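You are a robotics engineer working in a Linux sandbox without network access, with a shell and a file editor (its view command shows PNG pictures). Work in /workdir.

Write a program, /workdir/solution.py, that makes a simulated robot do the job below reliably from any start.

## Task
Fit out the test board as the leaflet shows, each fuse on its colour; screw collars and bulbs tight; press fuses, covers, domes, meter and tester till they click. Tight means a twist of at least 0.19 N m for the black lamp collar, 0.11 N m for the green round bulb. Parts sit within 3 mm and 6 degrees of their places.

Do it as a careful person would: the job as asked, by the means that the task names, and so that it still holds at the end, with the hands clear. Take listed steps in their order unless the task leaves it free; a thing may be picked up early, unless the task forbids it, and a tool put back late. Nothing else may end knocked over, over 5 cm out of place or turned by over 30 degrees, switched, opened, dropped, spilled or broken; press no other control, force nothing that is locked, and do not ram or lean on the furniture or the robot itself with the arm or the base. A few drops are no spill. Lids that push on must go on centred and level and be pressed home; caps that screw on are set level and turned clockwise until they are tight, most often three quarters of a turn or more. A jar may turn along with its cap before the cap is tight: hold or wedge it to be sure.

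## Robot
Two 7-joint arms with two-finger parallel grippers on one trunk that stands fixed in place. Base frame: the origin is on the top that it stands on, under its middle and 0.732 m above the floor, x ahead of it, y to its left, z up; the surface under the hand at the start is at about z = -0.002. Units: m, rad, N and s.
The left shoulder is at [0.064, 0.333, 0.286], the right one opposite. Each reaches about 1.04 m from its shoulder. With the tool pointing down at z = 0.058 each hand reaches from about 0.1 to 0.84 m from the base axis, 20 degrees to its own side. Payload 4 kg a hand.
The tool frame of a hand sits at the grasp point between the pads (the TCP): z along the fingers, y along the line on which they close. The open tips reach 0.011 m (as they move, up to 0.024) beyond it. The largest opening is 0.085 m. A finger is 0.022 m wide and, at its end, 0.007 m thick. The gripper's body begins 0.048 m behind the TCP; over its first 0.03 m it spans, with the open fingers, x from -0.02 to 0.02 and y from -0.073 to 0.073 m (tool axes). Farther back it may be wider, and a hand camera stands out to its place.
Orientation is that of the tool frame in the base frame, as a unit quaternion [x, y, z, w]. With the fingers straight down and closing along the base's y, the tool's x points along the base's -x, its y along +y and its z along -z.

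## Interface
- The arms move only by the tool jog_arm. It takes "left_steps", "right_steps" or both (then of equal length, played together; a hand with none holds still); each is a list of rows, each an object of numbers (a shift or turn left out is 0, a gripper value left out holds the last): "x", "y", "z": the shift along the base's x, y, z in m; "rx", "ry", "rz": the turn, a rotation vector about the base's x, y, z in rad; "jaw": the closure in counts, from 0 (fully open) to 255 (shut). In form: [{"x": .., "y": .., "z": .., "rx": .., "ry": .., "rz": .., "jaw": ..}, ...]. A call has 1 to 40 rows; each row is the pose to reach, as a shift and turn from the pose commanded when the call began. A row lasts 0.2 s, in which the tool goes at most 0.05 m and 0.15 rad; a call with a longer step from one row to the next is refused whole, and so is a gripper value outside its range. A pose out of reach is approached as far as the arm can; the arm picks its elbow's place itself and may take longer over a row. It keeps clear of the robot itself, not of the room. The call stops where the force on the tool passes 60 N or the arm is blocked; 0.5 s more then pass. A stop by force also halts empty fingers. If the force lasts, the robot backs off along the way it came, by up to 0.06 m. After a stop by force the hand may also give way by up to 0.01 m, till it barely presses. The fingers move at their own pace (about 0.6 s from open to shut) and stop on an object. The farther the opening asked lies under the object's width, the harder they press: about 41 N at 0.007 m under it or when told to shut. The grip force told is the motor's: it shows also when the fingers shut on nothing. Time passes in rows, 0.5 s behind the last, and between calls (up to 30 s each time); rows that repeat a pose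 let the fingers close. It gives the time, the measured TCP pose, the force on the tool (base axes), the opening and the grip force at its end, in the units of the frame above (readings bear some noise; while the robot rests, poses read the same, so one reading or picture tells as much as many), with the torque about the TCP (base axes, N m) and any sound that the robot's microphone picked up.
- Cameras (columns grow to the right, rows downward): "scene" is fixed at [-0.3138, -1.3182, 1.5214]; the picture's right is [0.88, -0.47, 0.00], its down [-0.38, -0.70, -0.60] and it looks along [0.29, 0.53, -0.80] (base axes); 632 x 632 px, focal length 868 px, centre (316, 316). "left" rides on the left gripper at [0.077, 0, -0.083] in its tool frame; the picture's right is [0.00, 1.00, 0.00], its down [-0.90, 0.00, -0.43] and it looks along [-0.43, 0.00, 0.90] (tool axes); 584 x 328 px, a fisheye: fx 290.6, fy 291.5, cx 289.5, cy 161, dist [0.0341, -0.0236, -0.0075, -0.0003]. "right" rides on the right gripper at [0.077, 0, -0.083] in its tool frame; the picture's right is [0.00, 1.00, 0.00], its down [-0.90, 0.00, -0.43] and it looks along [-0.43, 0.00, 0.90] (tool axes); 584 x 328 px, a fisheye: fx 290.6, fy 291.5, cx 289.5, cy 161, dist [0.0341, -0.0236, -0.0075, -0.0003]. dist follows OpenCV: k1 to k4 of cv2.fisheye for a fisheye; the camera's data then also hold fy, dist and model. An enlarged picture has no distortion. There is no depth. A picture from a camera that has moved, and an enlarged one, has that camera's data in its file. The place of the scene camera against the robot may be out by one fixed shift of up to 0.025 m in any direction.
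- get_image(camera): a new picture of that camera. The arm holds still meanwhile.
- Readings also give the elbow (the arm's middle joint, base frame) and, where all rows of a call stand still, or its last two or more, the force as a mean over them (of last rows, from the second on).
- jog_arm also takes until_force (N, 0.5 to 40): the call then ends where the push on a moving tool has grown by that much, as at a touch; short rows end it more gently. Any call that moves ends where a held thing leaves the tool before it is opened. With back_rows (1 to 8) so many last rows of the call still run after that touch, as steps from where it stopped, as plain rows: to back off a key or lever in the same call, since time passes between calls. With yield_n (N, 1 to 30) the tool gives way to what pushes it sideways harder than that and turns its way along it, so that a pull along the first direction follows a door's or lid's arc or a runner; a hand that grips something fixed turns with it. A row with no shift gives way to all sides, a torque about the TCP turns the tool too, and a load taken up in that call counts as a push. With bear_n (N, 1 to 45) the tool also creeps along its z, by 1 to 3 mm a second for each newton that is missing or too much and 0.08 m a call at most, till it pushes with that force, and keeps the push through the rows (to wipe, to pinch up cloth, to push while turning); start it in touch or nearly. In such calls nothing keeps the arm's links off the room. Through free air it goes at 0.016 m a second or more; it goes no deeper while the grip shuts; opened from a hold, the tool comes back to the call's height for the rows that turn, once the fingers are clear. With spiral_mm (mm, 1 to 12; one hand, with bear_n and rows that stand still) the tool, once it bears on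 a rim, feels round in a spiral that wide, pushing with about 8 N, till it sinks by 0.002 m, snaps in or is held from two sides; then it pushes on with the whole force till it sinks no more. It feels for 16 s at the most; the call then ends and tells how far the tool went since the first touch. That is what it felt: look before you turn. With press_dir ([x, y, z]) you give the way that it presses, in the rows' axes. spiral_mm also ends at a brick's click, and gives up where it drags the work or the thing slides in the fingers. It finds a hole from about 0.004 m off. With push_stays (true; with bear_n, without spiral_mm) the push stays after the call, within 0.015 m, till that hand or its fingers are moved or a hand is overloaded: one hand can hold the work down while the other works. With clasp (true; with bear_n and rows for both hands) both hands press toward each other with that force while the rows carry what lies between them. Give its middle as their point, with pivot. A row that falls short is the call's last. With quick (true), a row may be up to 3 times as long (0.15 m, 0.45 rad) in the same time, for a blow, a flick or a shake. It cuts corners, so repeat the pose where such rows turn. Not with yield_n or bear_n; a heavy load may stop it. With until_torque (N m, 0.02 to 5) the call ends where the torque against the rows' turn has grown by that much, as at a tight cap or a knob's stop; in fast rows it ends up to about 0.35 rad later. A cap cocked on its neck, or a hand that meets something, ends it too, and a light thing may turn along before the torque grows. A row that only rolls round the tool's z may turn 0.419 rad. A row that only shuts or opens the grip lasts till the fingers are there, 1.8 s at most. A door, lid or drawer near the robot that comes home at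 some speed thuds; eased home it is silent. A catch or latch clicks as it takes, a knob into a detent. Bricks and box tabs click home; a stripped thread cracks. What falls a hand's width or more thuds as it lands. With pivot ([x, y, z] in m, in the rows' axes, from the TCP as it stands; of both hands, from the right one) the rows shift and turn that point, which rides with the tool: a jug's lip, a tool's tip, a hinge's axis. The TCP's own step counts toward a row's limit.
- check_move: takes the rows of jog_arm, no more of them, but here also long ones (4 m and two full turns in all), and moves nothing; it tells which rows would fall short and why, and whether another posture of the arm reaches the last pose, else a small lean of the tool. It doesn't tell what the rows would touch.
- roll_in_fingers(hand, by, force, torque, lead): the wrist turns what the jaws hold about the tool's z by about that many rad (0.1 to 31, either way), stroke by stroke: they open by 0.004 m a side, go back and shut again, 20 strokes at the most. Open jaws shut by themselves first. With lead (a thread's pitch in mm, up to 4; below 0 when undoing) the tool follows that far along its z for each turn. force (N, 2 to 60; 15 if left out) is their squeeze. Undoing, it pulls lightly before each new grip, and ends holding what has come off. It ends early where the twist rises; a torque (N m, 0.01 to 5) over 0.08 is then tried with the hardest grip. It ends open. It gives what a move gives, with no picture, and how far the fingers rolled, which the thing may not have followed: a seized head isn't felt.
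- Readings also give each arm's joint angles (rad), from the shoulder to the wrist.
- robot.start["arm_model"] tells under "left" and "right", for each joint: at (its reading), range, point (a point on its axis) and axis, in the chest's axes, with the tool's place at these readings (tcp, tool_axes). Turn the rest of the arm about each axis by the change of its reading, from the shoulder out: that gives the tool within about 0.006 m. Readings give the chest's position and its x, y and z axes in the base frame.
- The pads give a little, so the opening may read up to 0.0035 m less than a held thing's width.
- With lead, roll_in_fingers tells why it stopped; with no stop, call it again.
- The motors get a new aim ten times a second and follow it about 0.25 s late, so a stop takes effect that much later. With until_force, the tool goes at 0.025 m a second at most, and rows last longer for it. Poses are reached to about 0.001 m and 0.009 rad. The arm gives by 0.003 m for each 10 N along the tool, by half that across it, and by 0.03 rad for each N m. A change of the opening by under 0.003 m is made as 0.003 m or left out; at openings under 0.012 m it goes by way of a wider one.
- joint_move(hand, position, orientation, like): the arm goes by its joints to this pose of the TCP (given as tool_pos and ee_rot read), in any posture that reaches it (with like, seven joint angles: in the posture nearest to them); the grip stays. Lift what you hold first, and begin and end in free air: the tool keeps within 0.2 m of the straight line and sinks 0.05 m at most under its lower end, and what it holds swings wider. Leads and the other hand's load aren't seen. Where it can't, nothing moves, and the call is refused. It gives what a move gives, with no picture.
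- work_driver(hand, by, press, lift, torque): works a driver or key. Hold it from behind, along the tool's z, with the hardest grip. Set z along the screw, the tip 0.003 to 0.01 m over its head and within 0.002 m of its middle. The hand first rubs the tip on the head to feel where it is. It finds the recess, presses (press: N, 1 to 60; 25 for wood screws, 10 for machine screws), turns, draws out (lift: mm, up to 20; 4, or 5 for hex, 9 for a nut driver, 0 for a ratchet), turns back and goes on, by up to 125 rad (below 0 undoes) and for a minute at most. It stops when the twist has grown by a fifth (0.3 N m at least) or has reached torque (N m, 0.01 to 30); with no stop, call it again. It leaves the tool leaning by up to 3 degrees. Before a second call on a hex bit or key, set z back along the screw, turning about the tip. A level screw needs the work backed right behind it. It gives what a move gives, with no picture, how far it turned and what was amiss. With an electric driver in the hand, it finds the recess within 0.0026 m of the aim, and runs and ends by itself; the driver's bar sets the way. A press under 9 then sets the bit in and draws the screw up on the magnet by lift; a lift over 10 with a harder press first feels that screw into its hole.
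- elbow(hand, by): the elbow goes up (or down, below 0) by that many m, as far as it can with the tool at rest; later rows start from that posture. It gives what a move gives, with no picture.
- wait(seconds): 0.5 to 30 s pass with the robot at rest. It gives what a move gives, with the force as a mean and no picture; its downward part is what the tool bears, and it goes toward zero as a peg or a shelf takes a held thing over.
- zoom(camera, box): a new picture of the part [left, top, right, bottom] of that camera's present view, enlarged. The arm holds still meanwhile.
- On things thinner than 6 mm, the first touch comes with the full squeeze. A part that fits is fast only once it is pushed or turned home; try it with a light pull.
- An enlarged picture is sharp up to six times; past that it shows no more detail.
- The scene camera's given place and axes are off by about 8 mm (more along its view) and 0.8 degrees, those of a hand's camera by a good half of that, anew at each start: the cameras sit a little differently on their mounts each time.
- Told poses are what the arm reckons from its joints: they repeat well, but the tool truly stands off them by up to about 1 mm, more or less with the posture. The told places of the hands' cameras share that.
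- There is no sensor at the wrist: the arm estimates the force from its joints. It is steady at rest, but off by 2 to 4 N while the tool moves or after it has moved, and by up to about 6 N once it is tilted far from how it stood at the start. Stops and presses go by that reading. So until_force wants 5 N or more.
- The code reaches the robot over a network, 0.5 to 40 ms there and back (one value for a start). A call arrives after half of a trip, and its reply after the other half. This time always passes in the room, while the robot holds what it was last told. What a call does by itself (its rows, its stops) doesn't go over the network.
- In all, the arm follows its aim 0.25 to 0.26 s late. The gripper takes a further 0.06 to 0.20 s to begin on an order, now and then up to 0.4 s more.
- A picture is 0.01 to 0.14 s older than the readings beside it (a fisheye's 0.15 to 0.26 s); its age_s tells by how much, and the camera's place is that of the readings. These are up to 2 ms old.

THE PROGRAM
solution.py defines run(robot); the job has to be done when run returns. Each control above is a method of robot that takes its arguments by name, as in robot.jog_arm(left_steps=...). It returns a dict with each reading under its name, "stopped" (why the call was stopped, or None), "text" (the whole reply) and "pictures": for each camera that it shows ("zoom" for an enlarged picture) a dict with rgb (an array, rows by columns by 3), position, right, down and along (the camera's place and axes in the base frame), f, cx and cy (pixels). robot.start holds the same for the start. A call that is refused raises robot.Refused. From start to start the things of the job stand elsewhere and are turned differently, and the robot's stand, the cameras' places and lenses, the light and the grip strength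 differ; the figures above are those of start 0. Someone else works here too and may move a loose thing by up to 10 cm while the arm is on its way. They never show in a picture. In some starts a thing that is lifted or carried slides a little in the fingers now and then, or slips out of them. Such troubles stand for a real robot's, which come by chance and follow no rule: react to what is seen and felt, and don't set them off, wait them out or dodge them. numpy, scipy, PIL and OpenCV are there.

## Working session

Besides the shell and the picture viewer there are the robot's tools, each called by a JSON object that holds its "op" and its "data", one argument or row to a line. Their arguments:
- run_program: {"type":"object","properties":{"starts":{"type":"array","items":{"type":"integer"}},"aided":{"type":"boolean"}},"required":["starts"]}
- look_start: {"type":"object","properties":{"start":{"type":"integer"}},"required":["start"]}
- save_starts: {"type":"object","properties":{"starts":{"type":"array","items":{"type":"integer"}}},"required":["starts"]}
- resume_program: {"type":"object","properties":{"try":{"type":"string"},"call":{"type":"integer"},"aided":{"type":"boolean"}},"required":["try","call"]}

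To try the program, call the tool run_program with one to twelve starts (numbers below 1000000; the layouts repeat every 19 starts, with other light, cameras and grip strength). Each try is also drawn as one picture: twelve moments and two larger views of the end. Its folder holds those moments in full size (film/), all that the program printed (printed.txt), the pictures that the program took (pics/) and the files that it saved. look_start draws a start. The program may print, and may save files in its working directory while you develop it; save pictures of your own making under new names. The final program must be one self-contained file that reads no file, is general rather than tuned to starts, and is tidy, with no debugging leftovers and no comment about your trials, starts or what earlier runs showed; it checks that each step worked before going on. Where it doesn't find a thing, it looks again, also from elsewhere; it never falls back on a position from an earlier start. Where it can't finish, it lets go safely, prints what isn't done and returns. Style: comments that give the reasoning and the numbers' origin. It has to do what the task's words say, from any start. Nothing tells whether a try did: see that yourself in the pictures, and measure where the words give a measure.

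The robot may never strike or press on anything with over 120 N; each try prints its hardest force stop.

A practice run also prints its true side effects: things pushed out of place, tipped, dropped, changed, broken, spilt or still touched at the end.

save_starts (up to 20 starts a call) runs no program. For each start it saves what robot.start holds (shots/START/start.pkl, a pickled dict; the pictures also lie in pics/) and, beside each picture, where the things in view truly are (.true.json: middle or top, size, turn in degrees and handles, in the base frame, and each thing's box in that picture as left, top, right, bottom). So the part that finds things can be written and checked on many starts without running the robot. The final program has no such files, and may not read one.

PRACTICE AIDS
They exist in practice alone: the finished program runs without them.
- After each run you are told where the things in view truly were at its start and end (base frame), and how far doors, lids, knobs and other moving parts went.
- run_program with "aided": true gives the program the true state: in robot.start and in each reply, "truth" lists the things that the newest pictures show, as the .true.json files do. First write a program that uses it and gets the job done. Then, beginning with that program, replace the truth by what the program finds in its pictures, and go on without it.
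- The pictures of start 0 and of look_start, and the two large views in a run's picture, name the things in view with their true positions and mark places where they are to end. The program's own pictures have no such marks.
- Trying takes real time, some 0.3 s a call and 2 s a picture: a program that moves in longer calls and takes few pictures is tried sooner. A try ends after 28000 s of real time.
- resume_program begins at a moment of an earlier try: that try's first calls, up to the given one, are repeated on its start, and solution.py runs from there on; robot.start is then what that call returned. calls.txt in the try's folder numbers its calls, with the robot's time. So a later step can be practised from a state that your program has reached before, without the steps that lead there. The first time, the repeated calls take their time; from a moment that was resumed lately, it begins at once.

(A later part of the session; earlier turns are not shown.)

```bash
cd /workdir && sed -n 1,420p solution.py
```

```text
"""Fit out the test board as its leaflet shows."""
import copy
import functools
import itertools
import re
from collections import Counter, namedtuple
from contextlib import suppress

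import cv2
import numpy as np
from scipy.optimize import least_squares
from scipy.spatial import ConvexHull, KDTree
from scipy.spatial.transform import Rotation

MM = 0.001
DEG = np.pi / 180
UP = np.array([0.0, 0.0, 1.0])
HANDS = ("left", "right")
CHANCE = np.random.default_rng(0)


# ----------------------------------------------------------------------------
# Poses, as 4 x 4 matrices
# ----------------------------------------------------------------------------

def unit(v):
    v = np.asarray(v, float)
    return v / np.maximum(np.linalg.norm(v, axis=-1, keepdims=True), 1e-12)


def frame(position=(0, 0, 0), axes=np.eye(3)):
    pose = np.eye(4)
    pose[:3, :3], pose[:3, 3] = axes, position
    return pose


def shift(x=0.0, y=0.0, z=0.0):
    return frame((x, y, z))


def turn(x=0.0, y=0.0, z=0.0):
    """A pure turn, given as a rotation vector."""
    return frame(axes=cv2.Rodrigues(np.array([x, y, z], float))[0])


def inverse(pose):
    return frame(-pose[:3, :3].T @ pose[:3, 3], pose[:3, :3].T)


def carry(pose, points):
    """Points of a frame, expressed in that frame's parent."""
    return np.asarray(points, float) @ pose[:3, :3].T + pose[:3, 3]


def nudged(pose, step):
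    """The pose after a shift and a turn (six numbers) in its own axes."""
    return pose @ shift(*step[:3]) @ turn(*step[3:])


def step_between(a, b):
    """The step for which nudged(a, step) is b."""
    rel = inverse(a) @ b
    return np.r_[rel[:3, 3], Rotation.from_matrix(rel[:3, :3]).as_rotvec()]


def heading(pose):
    return np.arctan2(pose[1, 0], pose[0, 0])


def angle_between(a, b):
    return np.arccos(np.clip(unit(a) @ unit(b), -1, 1))


def apart(a, b):
    """The distance between two poses' origins."""
    return np.linalg.norm(a[:3, 3] - b[:3, 3])


def raised(pose, height):
    return shift(z=height) @ pose


def wrap(angle, period=2 * np.pi):
    return (angle + period / 2) % period - period / 2


# ----------------------------------------------------------------------------
# Shapes: each thing is a few convex solids, given in mm in its own frame
# ----------------------------------------------------------------------------

def block(x, y, z, fillet=0.0):
    """Corner points of a box between the given limits, with rounded edges if asked."""
    corners = np.array(list(itertools.product(*[(a + fillet, b - fillet) for a, b in (x, y, z)])), float)
    if not fillet:
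        return corners
    ball = [(np.cos(b) * np.cos(a), np.cos(b) * np.sin(a), np.sin(b))
            for a in np.arange(0, 360, 30) * DEG for b in np.arange(-90, 91, 30) * DEG]
    return (corners[:, None] + fillet * np.array(ball)).reshape(-1, 3)


def span(middle, width):
    return middle - width / 2, middle + width / 2


def lathe(profile, x=0.0, y=0.0, sides=48):
    """Points of a body turned about z from (radius, height) pairs."""
    a = np.arange(sides) * 2 * np.pi / sides
    return np.vstack([np.c_[x + r * np.cos(a), y + r * np.sin(a), np.full(sides, z)] for r, z in profile])


def spread(sizes, spacing):
    """Spread samples evenly over items of these sizes: the item of each, and how far into it it lies."""
    ends = np.cumsum(sizes)
    marks = np.arange(spacing / 2, ends[-1], spacing)
    item = np.searchsorted(ends, marks)
    return item, 1 - (ends[item] - marks) / sizes[item]


# Directions in which a solid is boxed in to estimate distances from it; a leaning block adds its own.
BOUNDS = np.vstack([unit(lathe([(1, 0)], sides=16)), unit(lathe([(1, 1), (1, -1)], sides=8)), UP, -UP])


class Shape:
    """Samples of a thing's edges and coloured faces, and the solids that can hide them."""

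    def __init__(self, solids, spacing=1.5):
        """solids: (points, colour) pairs. A flat set of points is a mark or a hole's mouth, at z = 0 on the underside."""
        edges, faces, self.colours, self.hulls, self.corners = [], [], [], [], []
        self.flat = np.array([np.ptp(points[:, 2]) == 0 for points, _ in solids])
        for (points, colour), flat in zip(solids, self.flat):
            out = UP if points[0, 2] else -UP
            hull = ConvexHull((np.vstack([points + 0.1 * out, points - 0.6 * out]) if flat else points) * MM)
            samples = self._edges(hull, spacing * MM)
            edges.append(samples[(samples[:, 0] - points[0] * MM) @ out > 0] if flat else samples)
            faces.append(self._faces(hull, 2 * spacing * MM))
            self.colours += [colour] * len(faces[-1])
            self.hulls.append(np.unique(hull.equations.round(6), axis=0))
            self.corners.append(hull.points[hull.vertices])
        self.solid = np.concatenate([np.full(len(e), i) for i, e in enumerate(edges)])
        self.edge, self.tangent, self.side_a, self.side_b = np.vstack(edges).transpose(1, 0, 2)
        # Facets that stand for a curved face meet at 30 degrees at most; they show only as an outline.
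        self.sharp = np.sum(self.side_a * self.side_b, 1) < np.cos(35 * DEG)
        self.groove = np.array([colour == "groove" for _, colour in solids])[self.solid]
        self.spot, self.facing = np.vstack(faces).transpose(1, 0, 2)
        self.colours = np.array(self.colours)
        outer = ~self._buried(self.spot + 0.05 * MM * self.facing)
        self.spot, self.facing, self.colours = self.spot[outer], self.facing[outer], self.colours[outer]
        self.outline = np.vstack(self.corners)
        self.low, self.high = self.outline.min(0), self.outline.max(0)
        self.radius = np.linalg.norm(self.high - self.low) / 2
        self.bounds = np.unique(np.vstack([BOUNDS, *[h[:, :3] for h in self.hulls if len(h) == 6]]).round(4), axis=0)
        self.extents = np.array([(c @ self.bounds.T).max(0) for c in self.corners])
        self.middles = np.array([c.mean(0) for c in self.corners])
        self.radii = np.array([np.linalg.norm(c - c.mean(0), axis=1).max() for c in self.corners])

    @staticmethod
    def _edges(hull, spacing):
        normals = hull.equations[:, :3]
        face, corner = np.nonzero(hull.neighbors > np.arange(len(normals))[:, None])
        a, b = normals[face], normals[hull.neighbors[face, corner]]
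        start = hull.points[hull.simplices[face, (corner + 1) % 3]]
        run = hull.points[hull.simplices[face, (corner + 2) % 3]] - start
        i, part = spread(np.linalg.norm(run, axis=1) * (np.sum(a * b, 1) < 1 - 1e-7), spacing)
        return np.stack([start[i] + part[:, None] * run[i], unit(run[i]), a[i], b[i]], 1)

    @staticmethod
    def _faces(hull, spacing):
        a, b, c = hull.points[hull.simplices].transpose(1, 0, 2)
        i, part = spread(np.linalg.norm(np.cross(b - a, c - a), axis=1) / 2, spacing ** 2)
        across = (np.arange(len(i)) * 0.618034 % 1)[:, None]  # golden-ratio steps scatter evenly
        spot = a[i] + np.sqrt(part)[:, None] * (b[i] - a[i] + across * (c[i] - b[i]))
        return np.stack([spot, hull.equations[i, :3]], 1)

    def _buried(self, points):
        return np.any([np.all(points @ h[:, :3].T + h[:, 3] < 0, 1) for h in self.hulls], 0)

    def distance(self, points, limit):
        """How near the points (own frame) come, up to limit. It errs toward too near."""
        near = points[np.all((points > self.low - limit) & (points < self.high + limit), 1)] @ self.bounds.T
        return min(limit, (near[:, None] - self.extents).max(2).min()) if len(near) else limit

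    def hides(self, points, eye):
        """Which of the points (own frame) are hidden from the eye by this shape."""
        rays = unit(eye - points)
        hidden = np.zeros(len(points), bool)
        to_eye = eye - self.middles
        passes = np.sum(to_eye ** 2, 1) - (rays @ to_eye.T) ** 2 < self.radii ** 2
        for solid in np.flatnonzero(passes.any(0) & ~self.flat):
            planes, near = self.hulls[solid], np.flatnonzero(passes[:, solid] & ~hidden)
            # Each solid is shrunk by 0.06 mm so that it does not hide its own skin.
            height = points[near] @ planes[:, :3].T + planes[:, 3] + 0.06 * MM
            rate = rays[near] @ planes[:, :3].T + 1e-12
            enters = np.where(rate < 0, -height / rate, 0).max(1)
            leaves = np.where(rate > 0, -height / rate, np.inf).min(1)
            # What lies within 30 mm of the eye is the camera's own housing.
            hidden[near] = (enters < leaves) & (enters < np.linalg.norm(eye - points[near], axis=1) - 30 * MM)
        return hidden

    def edges_facing(self, eye):
        to_eye = eye - self.edge
        a, b = np.sum(self.side_a * to_eye, 1) > 0, np.sum(self.side_b * to_eye, 1) > 0
        shut = self.groove & (abs(unit(eye)[2]) > 0.7)  # a groove round a thing shows only from the side
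        return np.flatnonzero(np.where(self.sharp, a | b, a != b) & ~shut)

    def spots_facing(self, eye):
        return np.flatnonzero(np.sum(self.facing * unit(eye - self.spot), 1) > 0.3)


class Body:
    """A shape at a pose in the base frame."""

    def __init__(self, shape, pose):
        self.shape, self.pose = shape, pose

    @property
    def middle(self):
        return carry(self.pose, (self.shape.low + self.shape.high) / 2)

    def distance(self, points, limit):
        return self.shape.distance(carry(inverse(self.pose), points), limit)

    def hides(self, points, eye):
        own = inverse(self.pose)
        return self.shape.hides(carry(own, points), carry(own, eye))


# All measures below (mm) were taken from enlarged hand-camera pictures of the things.
# Board frame: origin under its middle on the bench, x toward the lamps' side, y toward the fuses' end.
BOARD_TOP, PLINTH_TOP, SOCKET_TOP = 16.0, 24.0, 39.0
ROW = 52.0
FUSE_Y = (34.0, 92.0, 150.0)
RING_Y = (-52.0, -138.0)
SOCKET_Y, METER_Y = 50.0, 135.0


def board_solids():
    t, p, s = BOARD_TOP, PLINTH_TOP, SOCKET_TOP
    solids = [(block((-108.5, 100), (-190, 188.5), (0, t)), "any"),
              (block(span(6.3, 5.8), (-142, 190), (t + 1.4, t + 2)), "white"),
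              (block(span(ROW, 60), span(SOCKET_Y, 60), (t + 2, s)), "white"),
              (block(span(ROW, 53.4), span(METER_Y, 53.4), (t, 35)), "dark"),
              (block(span(ROW, 45.4), span(METER_Y, 45.4), (35, 35)), "any"),
              (block(span(ROW + 11, 9.2), span(SOCKET_Y, 5.2), (s, s)), "any")]
    for side in (-1, 1):
        solids.append((block(span(ROW - 11, 5.2), span(SOCKET_Y + 11 * side, 7.6), (s, s)), "any"))
    for y in FUSE_Y:
        solids += [(block(span(-ROW, 84), span(y, 40), (t, p), 1.5), "white"),
                   (block(span(-ROW, 28), span(y, 20), (p, p)), "any")]
        for end, side in itertools.product((-1, 1), repeat=2):
            solids.append((block(span(-ROW + 22 * end, 7.7), span(y + 12.4 * side, 1.8), (p, 40)), "any"))
    for y in RING_Y:
        for x, inner in ((-ROW, 22.8), (ROW, 20.7)):
            solids += [(lathe([(34, t), (34, p - 1), (33, p)], x, y), "any"),
                       (lathe([(24.5, p), (24.5, p + 5)], x, y), "any"),
                       (lathe([(inner, p + 5)], x, y), "any")]
    return solids


def lying(points, height):
    """A turned body laid along x, its axis at this height."""
    return points[:, [2, 0, 1]] + (0, 0, height)


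FUSE_AXIS = 10.7


def fuse_solids(colour):
    return [(lying(lathe([(10.6, -16), (10.6, 16)]), FUSE_AXIS), colour),
            (lying(lathe([(10.8, 16), (10.8, 28), (9.9, 29)]), FUSE_AXIS), "any"),
            (lying(lathe([(10.8, -16), (10.8, -28), (9.9, -29)]), FUSE_AXIS), "any")]


def cover_solids():
    return [(block(span(0, 76), span(0, 36), (0, 31), 1.2), "white"),
            (block(span(0, 76), span(0, 36), (27.2, 27.2)), "groove"), (block(span(0, 70), span(0, 30), (0, 0)), "any"),
            (lathe([(3, 31.2)], 26), "any"), (lathe([(3, 31.2)], -26), "any")]


SCREW_Y = (-14.0, 14.0)


def switch_solids():
    return [(lathe([(21.25, 0), (21.25, 14.5), (19.75, 16)]), "white"),
            (lathe([(6, 16), (6, 25), (5, 26)]), "any"),
            (lathe([(2.5, 26), (2.5, 35), (1.2, 39)]), "any")] + [(lathe([(3, 16.3)], y=y), "any") for y in SCREW_Y]


def dome_solids():
    return [(lathe([(28.5, 0), (28.5, 10), (26.2, 20.3), (25.3, 21.2), (16, 24), (6.9, 25)]), "brown"),
            (lathe([(6.9, 25)]), "any"), (lathe([(25.8, 0)]), "dark"),
            (lathe([(26.15, 20.5)]), "any")]  # from above, the shoulder shows better than the glossy skirt


def meter_solids():
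    return [(block(span(0, 44), span(0, 44), (0, 20), 1.4), "dark"),
            (block(span(0, 50), span(0, 50), (19, 32), 1.5), "dark"),
            (block((-9.8, 22), span(0, 44), (32.3, 32.3)), "white")]


def tester_solids():
    solids = [(block(span(0, 46), span(0, 45), (20, 46), 3.5), "orange"),
              (block(span(11, 8), span(0, 4), (0, 20)), "any")]
    for side in (-1, 1):
        solids.append((block(span(-11, 4), span(11 * side, 6.4), (3.2, 20)), "any"))
    return solids + [(lathe([(3.9, 46.2)], 10, y), "red") for y in (-11, 0, 11)]


def holder_solids():
    return [(lathe([(20, 0), (20, 4)]), "white"), (lathe([(17.25, 3), (17.25, 28.6)]), "white"),
            (lathe([(13.7, 28.6)]), "any"), (lathe([(17.25, 29.9)]), "any")]


def collar_solids():
    return [(lathe([(28.5, 0), (28.5, 12), (22, 15.5)]), "dark"), (lathe([(25.5, 0)]), "any"),
            (lathe([(22, 15.5), (22, 29)]), "dark"), (lathe([(18, 29)]), "any")]


GLOBE_Z, GLOBE_R = 52.5, 22.5


def bulb_solids():
    globe = [(GLOBE_R * np.cos(a), GLOBE_Z + GLOBE_R * np.sin(a)) for a in np.linspace(-25, 88, 14) * DEG]
    return [(lathe([(4, 0), (12.3, 6), (12.3, 25.5)]), "any"),
            (lathe([(13, 25.5), globe[0]]), "white"), (lathe(globe), "green")]


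RACK_TOP, RACK_HOLES = 26.0, (0.0, 68.0)


def rack_solids():
    return [(block(span(0, 200), span(0, 66), (0, RACK_TOP)), "any"),
            (block(span(-68, 34), span(0, 32), (RACK_TOP, RACK_TOP)), "any")] + [
        (lathe([(14.2, RACK_TOP)], x), "any") for x in RACK_HOLES]


def leaflet_solids():
    """An A3 card with four by three panels that leans back by 31 degrees on a stand; origin under its lower edge."""
    card = [block((0, 3), span(0, 420), (0, 297))] + [
        block((-0.2, 1), span(y, 99), span(z, 85)) for y in (-150, -50, 50, 150) for z in (53, 139, 224)]
    return [(carry(shift(z=5) @ turn(y=31 * DEG), points), "any") for points in card] + [
        (block((10, 188), span(0, 420), (0, 3)), "any"), (block((150, 188), span(0, 300), (0, 200)), "any")]


def wall_solids():
    """The wall behind the bench; the origin is at its foot."""
    return [(block((0, 400), (-800, 1000), (0, 1300)), "any")]


def other_work_solids():
    """The bench beyond this job's share, where other kits and their leaflets stand (board frame)."""
    return [(block((-450, 450), y, (0, 120)), "any") for y in ((700, 1500), (-1400, -680))] + [
        (block((170, 450), y, (0, 280)), "any") for y in ((700, 1500), (-1400, -720))]


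def pad_solids():
    """The open fingers' pads in the tool frame: a dark lining on a grey plate, rounded at the tip."""
    rim = [(side * (6 + 5 * np.cos(a)), 5.5 + 5 * np.sin(a)) for side in (-1, 1) for a in np.arange(0, 91, 15) * DEG]
    rim += [(-11, -27), (11, -27)]
    return [(np.array([(x, side * y, z) for x, z in rim for y in layer]), "any")
            for side in (-1, 1) for layer in ((42.65, 44.2), (44.2, 49.2))]


# ----------------------------------------------------------------------------
# Pictures, and fitting a shape to them
# ----------------------------------------------------------------------------

def sample(image, pixels):
    """Image values at sub-pixel places (rows x columns x 2)."""
    return cv2.remap(image, pixels.astype(np.float32), None, cv2.INTER_LINEAR, borderMode=cv2.BORDER_REPLICATE)


class View:
    """An enlarged (pinhole) picture, its camera's pose, and the bodies that may block its sight."""

    def __init__(self, picture, mount_error=np.eye(4), blockers=()):
        self.rgb, self.blockers = picture["rgb"], list(blockers)
        axes = Rotation.from_matrix(np.c_[picture["right"], picture["down"], picture["along"]]).as_matrix()
        self.told = frame(picture["position"], axes)
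        self.pose = self.told @ mount_error
        self.f = picture["f"]
        self.centre = np.array([picture["cx"], picture["cy"]]) - 0.5  # told from the pixel's corner
        # On a logarithmic scale an edge is as strong in shade as in light; 25 counts damp the grain.
        self.log, self.blurs = np.log(self.rgb.astype(np.float32) + 25), {}

    def hues(self):
        """Per pixel: red over green, blue over green, and lightness, all on a logarithmic scale."""
        red, green, blue = np.moveaxis(np.log(cv2.blur(self.rgb, (3, 3)) + np.float32(8)), 2, 0)
        return np.dstack([red - green, blue - green, (red + green + blue) / 3])

    def tints(self):
        """Which pixels have each of the parts' colours. The limits lie between the colours' measured ranges."""
        warm, cold, light = np.moveaxis(self.hues, 2, 0)
        red, dark = warm + 0.4 * cold > 0.6, light < np.percentile(light, 75) - 0.6
        vivid = {"red": red, "orange": (warm > 0.28) & (warm - 0.4 * cold > 0.52) & (cold < -0.25) & ~red,
                 "yellow": (warm < 0.4) & (cold < -0.62), "green": (warm < -0.3) & (cold < 0), "blue": cold > 0.22}
        plain = ~np.any(list(vivid.values()), 0)
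        wood = np.percentile(cold[~dark], 30)  # porcelain is less yellow than the wood round it
        return vivid | {"dark": plain & dark, "brown": plain & dark & (warm > 0.12),
                        "white": plain & ~dark & (cold > wood + 0.04)}

    def blurred(self, pixels):
        step = round(4 * np.log(pixels))
        if step not in self.blurs:
            self.blurs[step] = cv2.GaussianBlur(self.log, (0, 0), np.exp(step / 4))
        return self.blurs[step]

    def without(self, *bodies):
        """The same view for looking at bodies that are among its blockers."""
        view = copy.copy(self)
        view.blockers = [b for b in self.blockers if b not in bodies]
        return view

    def toward(self, spot):
        """The same view with only the blockers that matter within 70 mm of a spot, which makes it quicker."""
        points = spot + lathe([(r, z) for r in (15, 35, 55, 70) for z in (-10, 15)], sides=16) * MM
        return self.without(*[body for body in self.blockers if not body.hides(points, self.pose[:3, 3]).any()])

    def project(self, points):
```

{"op": "run_program", "data": {
  "starts": [225,226,227,228,229,230,231,232,233,234,235,236]
}}

```text
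start 225: the program ran to its end; ended at 1116 s after 497 calls; force stops 0; side effects: none; picture: runs/037_start225/film.png
truly, at the start (base frame, m): porcelain tumbler switch middle [0.543, 0.45, 0.013], turned 69.0 degrees; porcelain lamp holder middle [0.453, -0.503, 0.008], turned -167.0 degrees; porcelain tumbler switch middle [0.097, 0.087, 0.013], turned -88.0 degrees; porcelain lamp holder middle [0.607, -0.459, 0.008], turned 142.0 degrees; red cartridge fuse middle [0.367, 0.463, 0.003], turned -3.0 degrees; yellow cartridge fuse middle [0.194, -0.194, 0.003], turned -160.0 degrees; blue cartridge fuse middle [0.085, 0.159, 0.003], turned -13.0 degrees; porcelain fuse cover middle [0.427, 0.267, 0.008], turned 109.0 degrees; porcelain fuse cover middle [0.248, 0.183, 0.008], turned -114.0 degrees; porcelain fuse cover middle [0.457, 0.176, 0.008], turned 7.0 degrees; brown switch dome middle [0.186, 0.365, 0.005], turned 173.0 degrees; brown switch dome middle [0.251, -0.45, 0.005], turned -108.0 degrees; square volt meter middle [0.517, -0.047, 0.009], turned 123.0 degrees; orange socket tester middle [0.55, -0.243, 0.014], turned 115.0 degrees; black lamp collar middle [0.227, -0.577, 0.007], turned 48.0 degrees; black lamp collar middle [0.574, -0.374, 0.007], turned -16.0 degrees
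truly, at the end (base frame, m): porcelain tumbler switch middle [0.302, -0.144, 0.037], turned -81.0 degrees; porcelain lamp holder middle [0.418, -0.213, 0.032], turned -63.0 degrees; porcelain tumbler switch middle [0.316, -0.229, 0.037], turned -81.0 degrees; porcelain lamp holder middle [0.404, -0.128, 0.032], turned 171.0 degrees; red cartridge fuse middle [0.271, 0.056, 0.029], turned -81.0 degrees; blue cartridge fuse middle [0.289, -0.059, 0.029], turned -81.0 degrees; porcelain fuse cover middle [0.271, 0.056, 0.032], turned 99.0 degrees; porcelain fuse cover middle [0.28, -0.001, 0.032], turned -81.0 degrees; porcelain fuse cover middle [0.289, -0.059, 0.032], turned 99.0 degrees; brown switch dome middle [0.315, -0.229, 0.029], turned -115.0 degrees; brown switch dome middle [0.302, -0.144, 0.029], turned 8.0 degrees; square volt meter middle [0.376, 0.057, 0.027], turned -81.0 degrees; orange socket tester middle [0.389, -0.027, 0.036], turned -81.0 degrees; black lamp collar middle [0.405, -0.128, 0.031], turned 130.0 degrees; black lamp collar middle [0.418, -0.213, 0.031], turned 9.0 degrees; green round bulb middle [0.418, -0.213, 0.06], turned 53.0 degrees
Trying again: the fuse cover is not where it was
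Trying again: this cover belongs on another fuse
Trying again: this cover belongs on another fuse
Trying again: this cover belongs on another fuse
The board is fitted out.

start 226: the program ran to its end; ended at 1089 s after 510 calls; force stops 0; side effects: none; picture: runs/037_start226/film.png
truly, at the start (base frame, m): porcelain tumbler switch middle [0.139, -0.25, 0.018], turned 151.0 degrees; porcelain lamp holder middle [0.033, -0.919, 0.013], turned -92.0 degrees; porcelain tumbler switch middle [0.24, -0.336, 0.018], turned 40.0 degrees; porcelain lamp holder middle [0.021, -0.819, 0.013], turned 176.0 degrees; red cartridge fuse middle [0.335, -0.322, 0.008], turned -117.0 degrees; yellow cartridge fuse middle [0.369, -0.237, 0.008], turned 104.0 degrees; blue cartridge fuse middle [0.187, -0.14, 0.008], turned 106.0 degrees; porcelain fuse cover middle [0.427, -0.581, 0.013], turned 73.0 degrees; porcelain fuse cover middle [0.405, -0.345, 0.013], turned 178.0 degrees; porcelain fuse cover middle [0.309, -0.153, 0.013], turned -74.0 degrees; brown switch dome middle [0.566, -0.439, 0.01], turned 165.0 degrees; brown switch dome middle [0.32, -1.046, 0.01], turned -96.0 degrees; square volt meter middle [0.428, -0.673, 0.014], turned 10.0 degrees; orange socket tester middle [0.505, -1.018, 0.019], turned -85.0 degrees; black lamp collar middle [0.439, -1.091, 0.012], turned -8.0 degrees; black lamp collar middle [0.171, -1.06, 0.012], turned 64.0 degrees
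truly, at the end (base frame, m): porcelain tumbler switch middle [0.182, -0.742, 0.042], turned 84.0 degrees; porcelain lamp holder middle [0.285, -0.753, 0.037], turned -78.0 degrees; porcelain tumbler switch middle [0.19, -0.656, 0.042], turned -96.0 degrees; porcelain lamp holder middle [0.294, -0.666, 0.037], turned -154.0 degrees; red cartridge fuse middle [0.212, -0.455, 0.034], turned -96.0 degrees; yellow cartridge fuse middle [0.205, -0.513, 0.034], turned 84.0 degrees; blue cartridge fuse middle [0.199, -0.57, 0.034], turned 84.0 degrees; porcelain fuse cover middle [0.212, -0.455, 0.038], turned -96.0 degrees; porcelain fuse cover middle [0.206, -0.513, 0.038], turned -96.0 degrees; porcelain fuse cover middle [0.2, -0.57, 0.038], turned -96.0 degrees; brown switch dome middle [0.191, -0.656, 0.035], turned 109.0 degrees; brown switch dome middle [0.182, -0.741, 0.035], turned -87.0 degrees; square volt meter middle [0.314, -0.481, 0.032], turned -96.0 degrees; orange socket tester middle [0.306, -0.566, 0.041], turned -96.0 degrees; black lamp collar middle [0.285, -0.752, 0.037], turned -40.0 degrees; black lamp collar middle [0.294, -0.667, 0.037], turned 56.0 degrees
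Trying again: this cover belongs on another fuse
The board is fitted out.

start 227: the program ran to its end; ended at 1134 s after 509 calls; force stops 0; side effects: none; picture: runs/037_start227/film.png
truly, at the start (base frame, m): porcelain tumbler switch middle [0.494, 0.048, 0.016], turned 49.0 degrees; porcelain lamp holder middle [0.379, -0.59, 0.011], turned 171.0 degrees; porcelain tumbler switch middle [0.328, 0.265, 0.016], turned 39.0 degrees; porcelain lamp holder middle [0.102, -0.226, 0.011], turned -115.0 degrees; red cartridge fuse middle [0.415, 0.235, 0.007], turned 32.0 degrees; yellow cartridge fuse middle [0.116, 0.248, 0.007], turned -49.0 degrees; blue cartridge fuse middle [0.107, 0.024, 0.007], turned 0.0 degrees; porcelain fuse cover middle [0.172, -0.109, 0.012], turned -177.0 degrees; porcelain fuse cover middle [0.581, 0.153, 0.012], turned 90.0 degrees; porcelain fuse cover middle [0.411, 0.132, 0.012], turned 112.0 degrees; brown switch dome middle [0.506, 0.265, 0.009], turned 172.0 degrees; brown switch dome middle [0.287, -0.563, 0.009], turned -111.0 degrees; square volt meter middle [0.248, 0.154, 0.012], turned 73.0 degrees; orange socket tester middle [0.515, -0.156, 0.018], turned 83.0 degrees; black lamp collar middle [0.712, -0.531, 0.011], turned 105.0 degrees; black lamp collar middle [0.512, -0.636, 0.011], turned 51.0 degrees
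truly, at the end (base frame, m): porcelain tumbler switch middle [0.305, -0.218, 0.04], turned 99.0 degrees; porcelain lamp holder middle [0.409, -0.204, 0.035], turned -128.0 degrees; porcelain tumbler switch middle [0.318, -0.305, 0.04], turned -81.0 degrees; porcelain lamp holder middle [0.421, -0.289, 0.035], turned -79.0 degrees; red cartridge fuse middle [0.277, -0.019, 0.033], turned -82.0 degrees; yellow cartridge fuse middle [0.285, -0.077, 0.033], turned 98.0 degrees; blue cartridge fuse middle [0.293, -0.134, 0.033], turned 98.0 degrees; porcelain fuse cover middle [0.276, -0.019, 0.036], turned 98.0 degrees; porcelain fuse cover middle [0.284, -0.077, 0.036], turned 98.0 degrees; porcelain fuse cover middle [0.293, -0.134, 0.036], turned 98.0 degrees; brown switch dome middle [0.318, -0.304, 0.033], turned 104.0 degrees; brown switch dome middle [0.305, -0.219, 0.033], turned 4.0 degrees; square volt meter middle [0.381, -0.019, 0.031], turned -82.0 degrees; orange socket tester middle [0.394, -0.103, 0.04], turned -82.0 degrees; black lamp collar middle [0.408, -0.204, 0.035], turned 162.0 degrees; black lamp collar middle [0.421, -0.289, 0.035], turned 89.0 degrees
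Trying again: the yellow fuse is not where it was
Trying again: this cover belongs on another fuse
Trying again: this cover belongs on another fuse
The board is fitted out.

start 228: the program ran to its end; ended at 1717 s after 687 calls; force stops 0; side effects: none; picture: runs/037_start228/film.png
truly, at the start (base frame, m): porcelain tumbler switch middle [0.432, 0.023, 0.012], turned -7.0 degrees; porcelain lamp holder middle [0.081, -0.424, 0.007], turned -74.0 degrees; porcelain tumbler switch middle [0.257, -0.05, 0.012], turned 76.0 degrees; porcelain lamp holder middle [0.141, -0.833, 0.007], turned 19.0 degrees; red cartridge fuse middle [0.033, -0.132, 0.002], turned 97.0 degrees; yellow cartridge fuse middle [0.175, -0.092, 0.002], turned 133.0 degrees; blue cartridge fuse middle [0.024, -0.086, 0.002], turned 94.0 degrees; porcelain fuse cover middle [0.426, -0.315, 0.007], turned -91.0 degrees; porcelain fuse cover middle [0.528, -0.155, 0.007], turned 41.0 degrees; porcelain fuse cover middle [0.099, 0.087, 0.007], turned 114.0 degrees; brown switch dome middle [0.279, 0.039, 0.004], turned 41.0 degrees; brown switch dome middle [0.341, -0.748, 0.004], turned 118.0 degrees; square volt meter middle [0.589, -0.045, 0.008], turned -169.0 degrees; orange socket tester middle [0.264, -0.844, 0.013], turned -110.0 degrees; black lamp collar middle [0.152, -0.67, 0.006], turned 49.0 degrees; black lamp collar middle [0.496, -0.751, 0.006], turned -15.0 degrees
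truly, at the end (base frame, m): porcelain tumbler switch middle [0.219, -0.405, 0.036], turned -89.0 degrees; porcelain lamp holder middle [0.325, -0.489, 0.031], turned -28.0 degrees; porcelain tumbler switch middle [0.22, -0.491, 0.036], turned -89.0 degrees; porcelain lamp holder middle [0.324, -0.403, 0.031], turned 71.0 degrees; red cartridge fuse middle [0.216, -0.203, 0.028], turned -89.0 degrees; yellow cartridge fuse middle [0.217, -0.261, 0.029], turned 91.0 degrees; blue cartridge fuse middle [0.218, -0.319, 0.028], turned 91.0 degrees; porcelain fuse cover middle [0.216, -0.203, 0.031], turned -90.0 degrees; porcelain fuse cover middle [0.217, -0.261, 0.031], turned -89.0 degrees; porcelain fuse cover middle [0.218, -0.319, 0.031], turned 91.0 degrees; brown switch dome middle [0.22, -0.491, 0.028], turned -61.0 degrees; brown switch dome middle [0.219, -0.405, 0.028], turned 111.0 degrees; square volt meter middle [0.32, -0.216, 0.026], turned -90.0 degrees; orange socket tester middle [0.321, -0.301, 0.035], turned -89.0 degrees; black lamp collar middle [0.324, -0.489, 0.03], turned 92.0 degrees; black lamp collar middle [0.323, -0.403, 0.03], turned 12.0 degrees
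Trying again: the yellow fuse is not where it was
Trying again: a move was cut short: stopped (left hand): the held thing left the tool; the commanded pose is now the measured one
Trying again: this cover belongs on another fuse
Trying again: the bulb does not go in
Trying again: the bulb does not go in
Trying again: the bulb does not go in
The board is fitted out.

start 229: the program ran to its end; ended at 1162 s after 539 calls; force stops 0; side effects: none; picture: runs/037_start229/film.png
truly, at the start (base frame, m): porcelain tumbler switch middle [0.635, 0.357, 0.016], turned 134.0 degrees; porcelain lamp holder middle [0.459, -0.32, 0.011], turned 91.0 degrees; porcelain tumbler switch middle [0.689, 0.169, 0.016], turned 13.0 degrees; porcelain lamp holder middle [0.404, -0.428, 0.011], turned -80.0 degrees; red cartridge fuse middle [0.443, 0.555, 0.007], turned 97.0 degrees; yellow cartridge fuse middle [0.349, 0.388, 0.007], turned -134.0 degrees; blue cartridge fuse middle [0.185, 0.173, 0.007], turned 158.0 degrees; porcelain fuse cover middle [0.452, 0.345, 0.011], turned -103.0 degrees; porcelain fuse cover middle [0.369, 0.48, 0.011], turned -125.0 degrees; porcelain fuse cover middle [0.677, 0.502, 0.011], turned -118.0 degrees; brown switch dome middle [0.514, 0.452, 0.008], turned 110.0 degrees; brown switch dome middle [0.248, -0.399, 0.008], turned -97.0 degrees; square volt meter middle [0.592, 0.27, 0.012], turned 88.0 degrees; orange socket tester middle [0.062, -0.212, 0.017], turned -118.0 degrees; black lamp collar middle [0.314, -0.313, 0.01], turned -140.0 degrees; black lamp collar middle [0.519, 0.005, 0.01], turned -86.0 degrees
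truly, at the end (base frame, m): porcelain tumbler switch middle [0.31, 0.025, 0.04], turned 81.0 degrees; porcelain lamp holder middle [0.413, 0.007, 0.035], turned 148.0 degrees; porcelain tumbler switch middle [0.294, -0.059, 0.04], turned -100.0 degrees; porcelain lamp holder middle [0.397, -0.077, 0.035], turned -31.0 degrees; red cartridge fuse middle [0.348, 0.224, 0.033], turned 79.0 degrees; yellow cartridge fuse middle [0.337, 0.167, 0.033], turned -101.0 degrees; blue cartridge fuse middle [0.327, 0.11, 0.033], turned 79.0 degrees; porcelain fuse cover middle [0.347, 0.224, 0.036], turned -101.0 degrees; porcelain fuse cover middle [0.337, 0.167, 0.036], turned -101.0 degrees; porcelain fuse cover middle [0.326, 0.11, 0.036], turned -101.0 degrees; brown switch dome middle [0.31, 0.026, 0.033], turned 23.0 degrees; brown switch dome middle [0.295, -0.059, 0.033], turned -77.0 degrees; square volt meter middle [0.447, 0.191, 0.03], turned -101.0 degrees; orange socket tester middle [0.431, 0.107, 0.04], turned -101.0 degrees; black lamp collar middle [0.397, -0.078, 0.035], turned -105.0 degrees; black lamp collar middle [0.413, 0.007, 0.035], turned -65.0 degrees
Trying again: the red fuse is not where it was
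Trying again: this cover belongs on another fuse
Trying again: the bulb does not go in
Trying again: the bulb does not go in
The board is fitted out.

start 230: the program ran to its end; ended at 1173 s after 547 calls; force stops 0; side effects: none; picture: runs/037_start230/film.png
truly, at the start (base frame, m): porcelain tumbler switch middle [0.457, 0.16, 0.011], turned -180.0 degrees; porcelain lamp holder middle [0.298, -0.479, 0.006], turned -163.0 degrees; porcelain tumbler switch middle [0.477, 0.252, 0.011], turned -152.0 degrees; porcelain lamp holder middle [0.416, -0.581, 0.006], turned -142.0 degrees; red cartridge fuse middle [0.121, 0.217, 0.001], turned -129.0 degrees; yellow cartridge fuse middle [0.12, 0.092, 0.001], turned 165.0 degrees; blue cartridge fuse middle [0.534, 0.147, 0.001], turned -167.0 degrees; porcelain fuse cover middle [0.503, 0.006, 0.006], turned -126.0 degrees; porcelain fuse cover middle [0.317, 0.44, 0.006], turned -103.0 degrees; porcelain fuse cover middle [0.332, 0.31, 0.006], turned 156.0 degrees; brown switch dome middle [0.585, 0.239, 0.003], turned 30.0 degrees; brown switch dome middle [0.506, -0.323, 0.003], turned 123.0 degrees; square volt meter middle [0.33, 0.174, 0.007], turned 27.0 degrees; orange socket tester middle [0.468, -0.201, 0.012], turned -51.0 degrees; black lamp collar middle [0.088, -0.215, 0.005], turned -142.0 degrees; black lamp collar middle [0.104, -0.435, 0.005], turned -126.0 degrees
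truly, at the end (base frame, m): porcelain tumbler switch middle [0.284, -0.113, 0.035], turned 87.0 degrees; porcelain lamp holder middle [0.386, -0.202, 0.03], turned -112.0 degrees; porcelain tumbler switch middle [0.281, -0.199, 0.035], turned 88.0 degrees; porcelain lamp holder middle [0.388, -0.117, 0.03], turned -90.0 degrees; red cartridge fuse middle [0.292, 0.09, 0.027], turned -92.0 degrees; yellow cartridge fuse middle [0.289, 0.032, 0.027], turned 88.0 degrees; blue cartridge fuse middle [0.287, -0.026, 0.027], turned 88.0 degrees; porcelain fuse cover middle [0.291, 0.09, 0.03], turned -92.0 degrees; porcelain fuse cover middle [0.289, 0.032, 0.03], turned 88.0 degrees; porcelain fuse cover middle [0.287, -0.026, 0.03], turned 88.0 degrees; brown switch dome middle [0.284, -0.112, 0.027], turned -17.0 degrees; brown switch dome middle [0.281, -0.198, 0.027], turned 165.0 degrees; square volt meter middle [0.395, 0.071, 0.025], turned -92.0 degrees; orange socket tester middle [0.392, -0.014, 0.034], turned -92.0 degrees; black lamp collar middle [0.388, -0.116, 0.029], turned -60.0 degrees; black lamp collar middle [0.385, -0.202, 0.029], turned -76.0 degrees
Trying again: this cover belongs on another fuse
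Trying again: this cover belongs on another fuse
Trying again: a move was cut short: stopped in row 5 (left hand): the held thing left the tool; the commanded pose is now the measured one
The board is fitted out.

start 231: the program ran to its end; ended at 1225 s after 569 calls; force stops 0; side effects: none; picture: runs/037_start231/film.png
truly, at the start (base frame, m): porcelain tumbler switch middle [0.433, -0.486, 0.019], turned 35.0 degrees; porcelain lamp holder middle [0.395, -0.959, 0.014], turned -171.0 degrees; porcelain tumbler switch middle [0.514, -0.204, 0.019], turned -124.0 degrees; porcelain lamp holder middle [0.236, -0.9, 0.014], turned -100.0 degrees; red cartridge fuse middle [0.174, -0.129, 0.01], turned 64.0 degrees; yellow cartridge fuse middle [0.447, -0.126, 0.01], turned -74.0 degrees; blue cartridge fuse middle [0.242, -0.08, 0.01], turned 84.0 degrees; porcelain fuse cover middle [0.313, -0.211, 0.014], turned 97.0 degrees; porcelain fuse cover middle [0.431, -0.025, 0.014], turned -143.0 degrees; brown switch dome middle [0.46, -0.392, 0.011], turned -15.0 degrees; brown switch dome middle [0.191, -1.04, 0.011], turned -38.0 degrees; square volt meter middle [0.555, -0.376, 0.015], turned -73.0 degrees; orange socket tester middle [0.328, -0.886, 0.02], turned 141.0 degrees; black lamp collar middle [-0.02, -0.935, 0.013], turned -77.0 degrees; black lamp collar middle [0.091, -0.816, 0.013], turned 156.0 degrees; green round bulb middle [0.08, -0.675, 0.018], turned 7.0 degrees
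truly, at the end (base frame, m): porcelain tumbler switch middle [0.203, -0.644, 0.043], turned 85.0 degrees; porcelain lamp holder middle [0.306, -0.653, 0.038], turned -172.0 degrees; porcelain tumbler switch middle [0.209, -0.559, 0.043], turned 85.0 degrees; porcelain lamp holder middle [0.313, -0.567, 0.038], turned -81.0 degrees; red cartridge fuse middle [0.226, -0.357, 0.036], turned 85.0 degrees; yellow cartridge fuse middle [0.22, -0.415, 0.036], turned -95.0 degrees; blue cartridge fuse middle [0.215, -0.473, 0.036], turned 85.0 degrees; porcelain fuse cover middle [0.225, -0.357, 0.039], turned 85.0 degrees; porcelain fuse cover middle [0.221, -0.415, 0.039], turned 85.0 degrees; porcelain fuse cover middle [0.216, -0.473, 0.039], turned -95.0 degrees; brown switch dome middle [0.209, -0.559, 0.036], turned -74.0 degrees; brown switch dome middle [0.202, -0.644, 0.036], turned -27.0 degrees; square volt meter middle [0.328, -0.38, 0.033], turned -95.0 degrees; orange socket tester middle [0.322, -0.465, 0.042], turned -95.0 degrees; black lamp collar middle [0.306, -0.653, 0.038], turned -26.0 degrees; black lamp collar middle [0.313, -0.567, 0.038], turned -170.0 degrees
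Trying again: this cover belongs on another fuse
Trying again: this cover belongs on another fuse
Trying again: this cover belongs on another fuse
Trying again: this cover belongs on another fuse
The board is fitted out.

start 232: the program ran to its end; ended at 1167 s after 537 calls; force stops 0; side effects: none; picture: runs/037_start232/film.png
truly, at the start (base frame, m): porcelain tumbler switch middle [0.544, 0.317, 0.011], turned -158.0 degrees; porcelain lamp holder middle [0.542, -0.497, 0.006], turned 91.0 degrees; porcelain tumbler switch middle [0.471, 0.08, 0.011], turned -82.0 degrees; porcelain lamp holder middle [0.44, -0.49, 0.006], turned -54.0 degrees; red cartridge fuse middle [0.39, 0.36, 0.001], turned 146.0 degrees; yellow cartridge fuse middle [0.464, 0.148, 0.001], turned 107.0 degrees; blue cartridge fuse middle [0.208, 0.212, 0.001], turned -14.0 degrees; porcelain fuse cover middle [0.235, 0.107, 0.006], turned -136.0 degrees; porcelain fuse cover middle [0.307, 0.198, 0.006], turned 73.0 degrees; porcelain fuse cover middle [0.015, 0.153, 0.006], turned 132.0 degrees; brown switch dome middle [0.455, 0.236, 0.003], turned -97.0 degrees; brown switch dome middle [0.43, -0.633, 0.003], turned -149.0 degrees; square volt meter middle [0.537, -0.286, 0.007], turned 147.0 degrees; orange socket tester middle [0.16, -0.405, 0.012], turned -61.0 degrees; black lamp collar middle [0.485, -0.182, 0.005], turned -39.0 degrees; black lamp collar middle [0.528, -0.644, 0.005], turned -61.0 degrees
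truly, at the end (base frame, m): porcelain tumbler switch middle [0.319, -0.292, 0.035], turned 104.0 degrees; porcelain lamp holder middle [0.4, -0.184, 0.03], turned 126.0 degrees; porcelain tumbler switch middle [0.299, -0.208, 0.035], turned -75.0 degrees; porcelain lamp holder middle [0.421, -0.268, 0.03], turned -12.0 degrees; red cartridge fuse middle [0.25, -0.012, 0.028], turned 104.0 degrees; yellow cartridge fuse middle [0.264, -0.069, 0.028], turned 104.0 degrees; blue cartridge fuse middle [0.278, -0.125, 0.028], turned -76.0 degrees; porcelain fuse cover middle [0.25, -0.012, 0.031], turned -76.0 degrees; porcelain fuse cover middle [0.264, -0.069, 0.031], turned 104.0 degrees; porcelain fuse cover middle [0.278, -0.125, 0.031], turned 104.0 degrees; brown switch dome middle [0.299, -0.208, 0.028], turned -141.0 degrees; brown switch dome middle [0.319, -0.292, 0.028], turned -133.0 degrees; square volt meter middle [0.354, -0.002, 0.025], turned -76.0 degrees; orange socket tester middle [0.375, -0.084, 0.034], turned -76.0 degrees; black lamp collar middle [0.4, -0.183, 0.03], turned -26.0 degrees; black lamp collar middle [0.42, -0.267, 0.03], turned -16.0 degrees
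Trying again: the fuse cover is not where it was
Trying again: this cover belongs on another fuse
Trying again: this cover belongs on another fuse
Trying again: this cover belongs on another fuse
The board is fitted out.

start 233: the program ran to its end; ended at 1129 s after 512 calls; force stops 0; side effects: none; picture: runs/037_start233/film.png
truly, at the start (base frame, m): porcelain tumbler switch middle [0.551, 0.163, 0.014], turned 2.0 degrees; porcelain lamp holder middle [0.244, -0.341, 0.009], turned -27.0 degrees; porcelain tumbler switch middle [0.535, 0.294, 0.014], turned 52.0 degrees; porcelain lamp holder middle [0.264, -0.465, 0.009], turned 94.0 degrees; red cartridge fuse middle [0.454, 0.389, 0.005], turned 56.0 degrees; yellow cartridge fuse middle [0.292, 0.47, 0.005], turned -175.0 degrees; blue cartridge fuse middle [0.186, 0.195, 0.005], turned 143.0 degrees; porcelain fuse cover middle [0.351, 0.407, 0.01], turned -30.0 degrees; porcelain fuse cover middle [0.176, 0.337, 0.01], turned -31.0 degrees; porcelain fuse cover middle [0.63, 0.39, 0.01], turned 100.0 degrees; brown switch dome middle [0.574, 0.49, 0.007], turned 53.0 degrees; brown switch dome middle [0.363, -0.301, 0.007], turned 149.0 degrees; square volt meter middle [0.508, 0.093, 0.01], turned 87.0 degrees; orange socket tester middle [0.183, -0.039, 0.016], turned -92.0 degrees; black lamp collar middle [0.525, -0.404, 0.009], turned -151.0 degrees; black lamp collar middle [0.132, -0.139, 0.009], turned -107.0 degrees
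truly, at the end (base frame, m): porcelain tumbler switch middle [0.282, 0.015, 0.038], turned 77.0 degrees; porcelain lamp holder middle [0.384, -0.009, 0.033], turned 2.0 degrees; porcelain tumbler switch middle [0.264, -0.069, 0.038], turned 77.0 degrees; porcelain lamp holder middle [0.365, -0.093, 0.033], turned 156.0 degrees; red cartridge fuse middle [0.328, 0.212, 0.031], turned 77.0 degrees; yellow cartridge fuse middle [0.315, 0.155, 0.031], turned 77.0 degrees; blue cartridge fuse middle [0.302, 0.099, 0.031], turned 77.0 degrees; porcelain fuse cover middle [0.327, 0.212, 0.034], turned -103.0 degrees; porcelain fuse cover middle [0.314, 0.155, 0.034], turned 77.0 degrees; porcelain fuse cover middle [0.302, 0.099, 0.034], turned 77.0 degrees; brown switch dome middle [0.283, 0.015, 0.031], turned -40.0 degrees; brown switch dome middle [0.264, -0.069, 0.031], turned -175.0 degrees; square volt meter middle [0.425, 0.174, 0.028], turned -103.0 degrees; orange socket tester middle [0.407, 0.091, 0.037], turned -103.0 degrees; black lamp collar middle [0.384, -0.008, 0.033], turned 146.0 degrees; black lamp collar middle [0.365, -0.092, 0.033], turned -90.0 degrees
Trying again: this cover belongs on another fuse
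Trying again: this cover belongs on another fuse
The board is fitted out.

start 234: the program ran to its end; ended at 1053 s after 478 calls; force stops 0; side effects: none; picture: runs/037_start234/film.png
truly, at the start (base frame, m): porcelain tumbler switch middle [0.187, -0.142, 0.011], turned 68.0 degrees; porcelain lamp holder middle [0.606, -0.533, 0.006], turned 11.0 degrees; porcelain tumbler switch middle [0.248, 0.017, 0.011], turned -60.0 degrees; porcelain lamp holder middle [0.562, -0.634, 0.006], turned 120.0 degrees; red cartridge fuse middle [0.062, -0.08, 0.002], turned 109.0 degrees; yellow cartridge fuse middle [0.408, 0.217, 0.002], turned 4.0 degrees; blue cartridge fuse middle [0.463, 0.033, 0.002], turned 103.0 degrees; porcelain fuse cover middle [0.636, 0.11, 0.007], turned 79.0 degrees; porcelain fuse cover middle [0.284, 0.127, 0.007], turned 168.0 degrees; porcelain fuse cover middle [0.237, 0.259, 0.007], turned -74.0 degrees; brown switch dome middle [0.515, 0.229, 0.004], turned -88.0 degrees; brown switch dome middle [0.166, -0.496, 0.004], turned 153.0 degrees; square volt meter middle [0.513, 0.119, 0.007], turned 123.0 degrees; orange socket tester middle [0.257, -0.651, 0.013], turned 102.0 degrees; black lamp collar middle [0.388, -0.666, 0.006], turned 104.0 degrees; black lamp collar middle [0.588, -0.44, 0.006], turned -145.0 degrees
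truly, at the end (base frame, m): porcelain tumbler switch middle [0.336, -0.355, 0.035], turned 100.0 degrees; porcelain lamp holder middle [0.425, -0.254, 0.03], turned 32.0 degrees; porcelain tumbler switch middle [0.323, -0.27, 0.035], turned -80.0 degrees; porcelain lamp holder middle [0.438, -0.338, 0.03], turned 140.0 degrees; yellow cartridge fuse middle [0.3, -0.128, 0.028], turned -81.0 degrees; blue cartridge fuse middle [0.309, -0.185, 0.028], turned 99.0 degrees; porcelain fuse cover middle [0.29, -0.071, 0.031], turned 99.0 degrees; porcelain fuse cover middle [0.299, -0.128, 0.031], turned -81.0 degrees; porcelain fuse cover middle [0.308, -0.186, 0.031], turned -81.0 degrees; brown switch dome middle [0.322, -0.27, 0.028], turned -123.0 degrees; brown switch dome middle [0.336, -0.355, 0.028], turned -149.0 degrees; square volt meter middle [0.395, -0.069, 0.025], turned -81.0 degrees; orange socket tester middle [0.409, -0.153, 0.034], turned -81.0 degrees; black lamp collar middle [0.439, -0.339, 0.03], turned 144.0 degrees; black lamp collar middle [0.425, -0.254, 0.03], turned -117.0 degrees; green round bulb middle [0.425, -0.254, 0.058], turned 46.0 degrees
Trying again: this cover belongs on another fuse
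Trying again: this cover belongs on another fuse
The board is fitted out.

start 235: the program ran to its end; ended at 1051 s after 473 calls; force stops 0; side effects: none; picture: runs/037_start235/film.png
truly, at the start (base frame, m): porcelain tumbler switch middle [0.467, 0.412, 0.018], turned -59.0 degrees; porcelain lamp holder middle [0.546, -0.603, 0.013], turned -5.0 degrees; porcelain tumbler switch middle [0.558, 0.109, 0.018], turned -127.0 degrees; porcelain lamp holder middle [0.133, -0.225, 0.013], turned -93.0 degrees; red cartridge fuse middle [0.169, 0.253, 0.008], turned -38.0 degrees; yellow cartridge fuse middle [0.34, 0.188, 0.008], turned -74.0 degrees; blue cartridge fuse middle [0.18, 0.181, 0.008], turned 118.0 degrees; porcelain fuse cover middle [0.556, 0.336, 0.013], turned -142.0 degrees; porcelain fuse cover middle [0.551, 0.236, 0.013], turned 31.0 degrees; porcelain fuse cover middle [0.449, 0.204, 0.013], turned 10.0 degrees; brown switch dome middle [0.302, 0.332, 0.01], turned -73.0 degrees; brown switch dome middle [0.616, -0.511, 0.01], turned -106.0 degrees; square volt meter middle [0.4, 0.305, 0.014], turned 157.0 degrees; orange socket tester middle [0.492, -0.466, 0.019], turned -151.0 degrees; black lamp collar middle [0.503, -0.157, 0.012], turned 164.0 degrees; black lamp collar middle [0.42, -0.468, 0.012], turned -85.0 degrees
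truly, at the end (base frame, m): porcelain tumbler switch middle [0.278, -0.238, 0.042], turned -85.0 degrees; porcelain lamp holder middle [0.374, -0.144, 0.037], turned 58.0 degrees; porcelain tumbler switch middle [0.271, -0.153, 0.042], turned -85.0 degrees; porcelain lamp holder middle [0.382, -0.23, 0.037], turned -90.0 degrees; red cartridge fuse middle [0.255, 0.05, 0.034], turned 95.0 degrees; yellow cartridge fuse middle [0.259, -0.008, 0.034], turned -85.0 degrees; blue cartridge fuse middle [0.263, -0.066, 0.034], turned 95.0 degrees; porcelain fuse cover middle [0.254, 0.05, 0.037], turned -85.0 degrees; porcelain fuse cover middle [0.259, -0.008, 0.037], turned -85.0 degrees; porcelain fuse cover middle [0.264, -0.066, 0.037], turned -85.0 degrees; brown switch dome middle [0.278, -0.237, 0.034], turned 174.0 degrees; brown switch dome middle [0.271, -0.152, 0.034], turned -23.0 degrees; square volt meter middle [0.359, 0.043, 0.032], turned -85.0 degrees; orange socket tester middle [0.367, -0.042, 0.041], turned -85.0 degrees; black lamp collar middle [0.374, -0.143, 0.036], turned 147.0 degrees; black lamp collar middle [0.381, -0.229, 0.036], turned -39.0 degrees
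The board is fitted out.

start 236: the program ran to its end; ended at 1026 s after 458 calls; force stops 0; side effects: none; picture: runs/037_start236/film.png
truly, at the start (base frame, m): porcelain tumbler switch middle [0.546, -0.071, 0.013], turned -24.0 degrees; porcelain lamp holder middle [0.21, -0.839, 0.008], turned 110.0 degrees; porcelain tumbler switch middle [0.457, -0.034, 0.013], turned 65.0 degrees; porcelain lamp holder middle [0.429, -0.648, 0.008], turned 72.0 degrees; red cartridge fuse middle [0.441, 0.186, 0.004], turned -44.0 degrees; yellow cartridge fuse middle [0.119, -0.086, 0.004], turned 177.0 degrees; blue cartridge fuse middle [0.162, 0.026, 0.004], turned 161.0 degrees; porcelain fuse cover middle [0.681, -0.056, 0.009], turned 55.0 degrees; porcelain fuse cover middle [0.538, 0.152, 0.009], turned 122.0 degrees; porcelain fuse cover middle [0.341, 0.06, 0.009], turned -38.0 degrees; brown switch dome middle [0.197, 0.119, 0.006], turned 178.0 degrees; brown switch dome middle [0.25, -0.747, 0.006], turned -107.0 degrees; square volt meter middle [0.496, -0.275, 0.009], turned -95.0 degrees; orange socket tester middle [0.272, -0.507, 0.015], turned 175.0 degrees; black lamp collar middle [0.526, -0.722, 0.008], turned 10.0 degrees; black lamp collar middle [0.257, -0.649, 0.008], turned -26.0 degrees
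truly, at the end (base frame, m): porcelain tumbler switch middle [0.284, -0.342, 0.037], turned -94.0 degrees; porcelain lamp holder middle [0.383, -0.432, 0.032], turned 165.0 degrees; porcelain tumbler switch middle [0.28, -0.426, 0.037], turned 87.0 degrees; porcelain lamp holder middle [0.388, -0.347, 0.032], turned 136.0 degrees; red cartridge fuse middle [0.295, -0.139, 0.03], turned -93.0 degrees; yellow cartridge fuse middle [0.292, -0.197, 0.03], turned 87.0 degrees; blue cartridge fuse middle [0.289, -0.255, 0.03], turned 87.0 degrees; porcelain fuse cover middle [0.295, -0.139, 0.033], turned -93.0 degrees; porcelain fuse cover middle [0.292, -0.197, 0.033], turned 87.0 degrees; porcelain fuse cover middle [0.289, -0.255, 0.033], turned -93.0 degrees; brown switch dome middle [0.284, -0.341, 0.03], turned 51.0 degrees; brown switch dome middle [0.28, -0.427, 0.03], turned -104.0 degrees; square volt meter middle [0.398, -0.16, 0.027], turned -93.0 degrees; orange socket tester middle [0.393, -0.245, 0.036], turned -93.0 degrees; black lamp collar middle [0.388, -0.347, 0.032], turned 25.0 degrees; black lamp collar middle [0.384, -0.432, 0.032], turned 17.0 degrees
The board is fitted out.
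```

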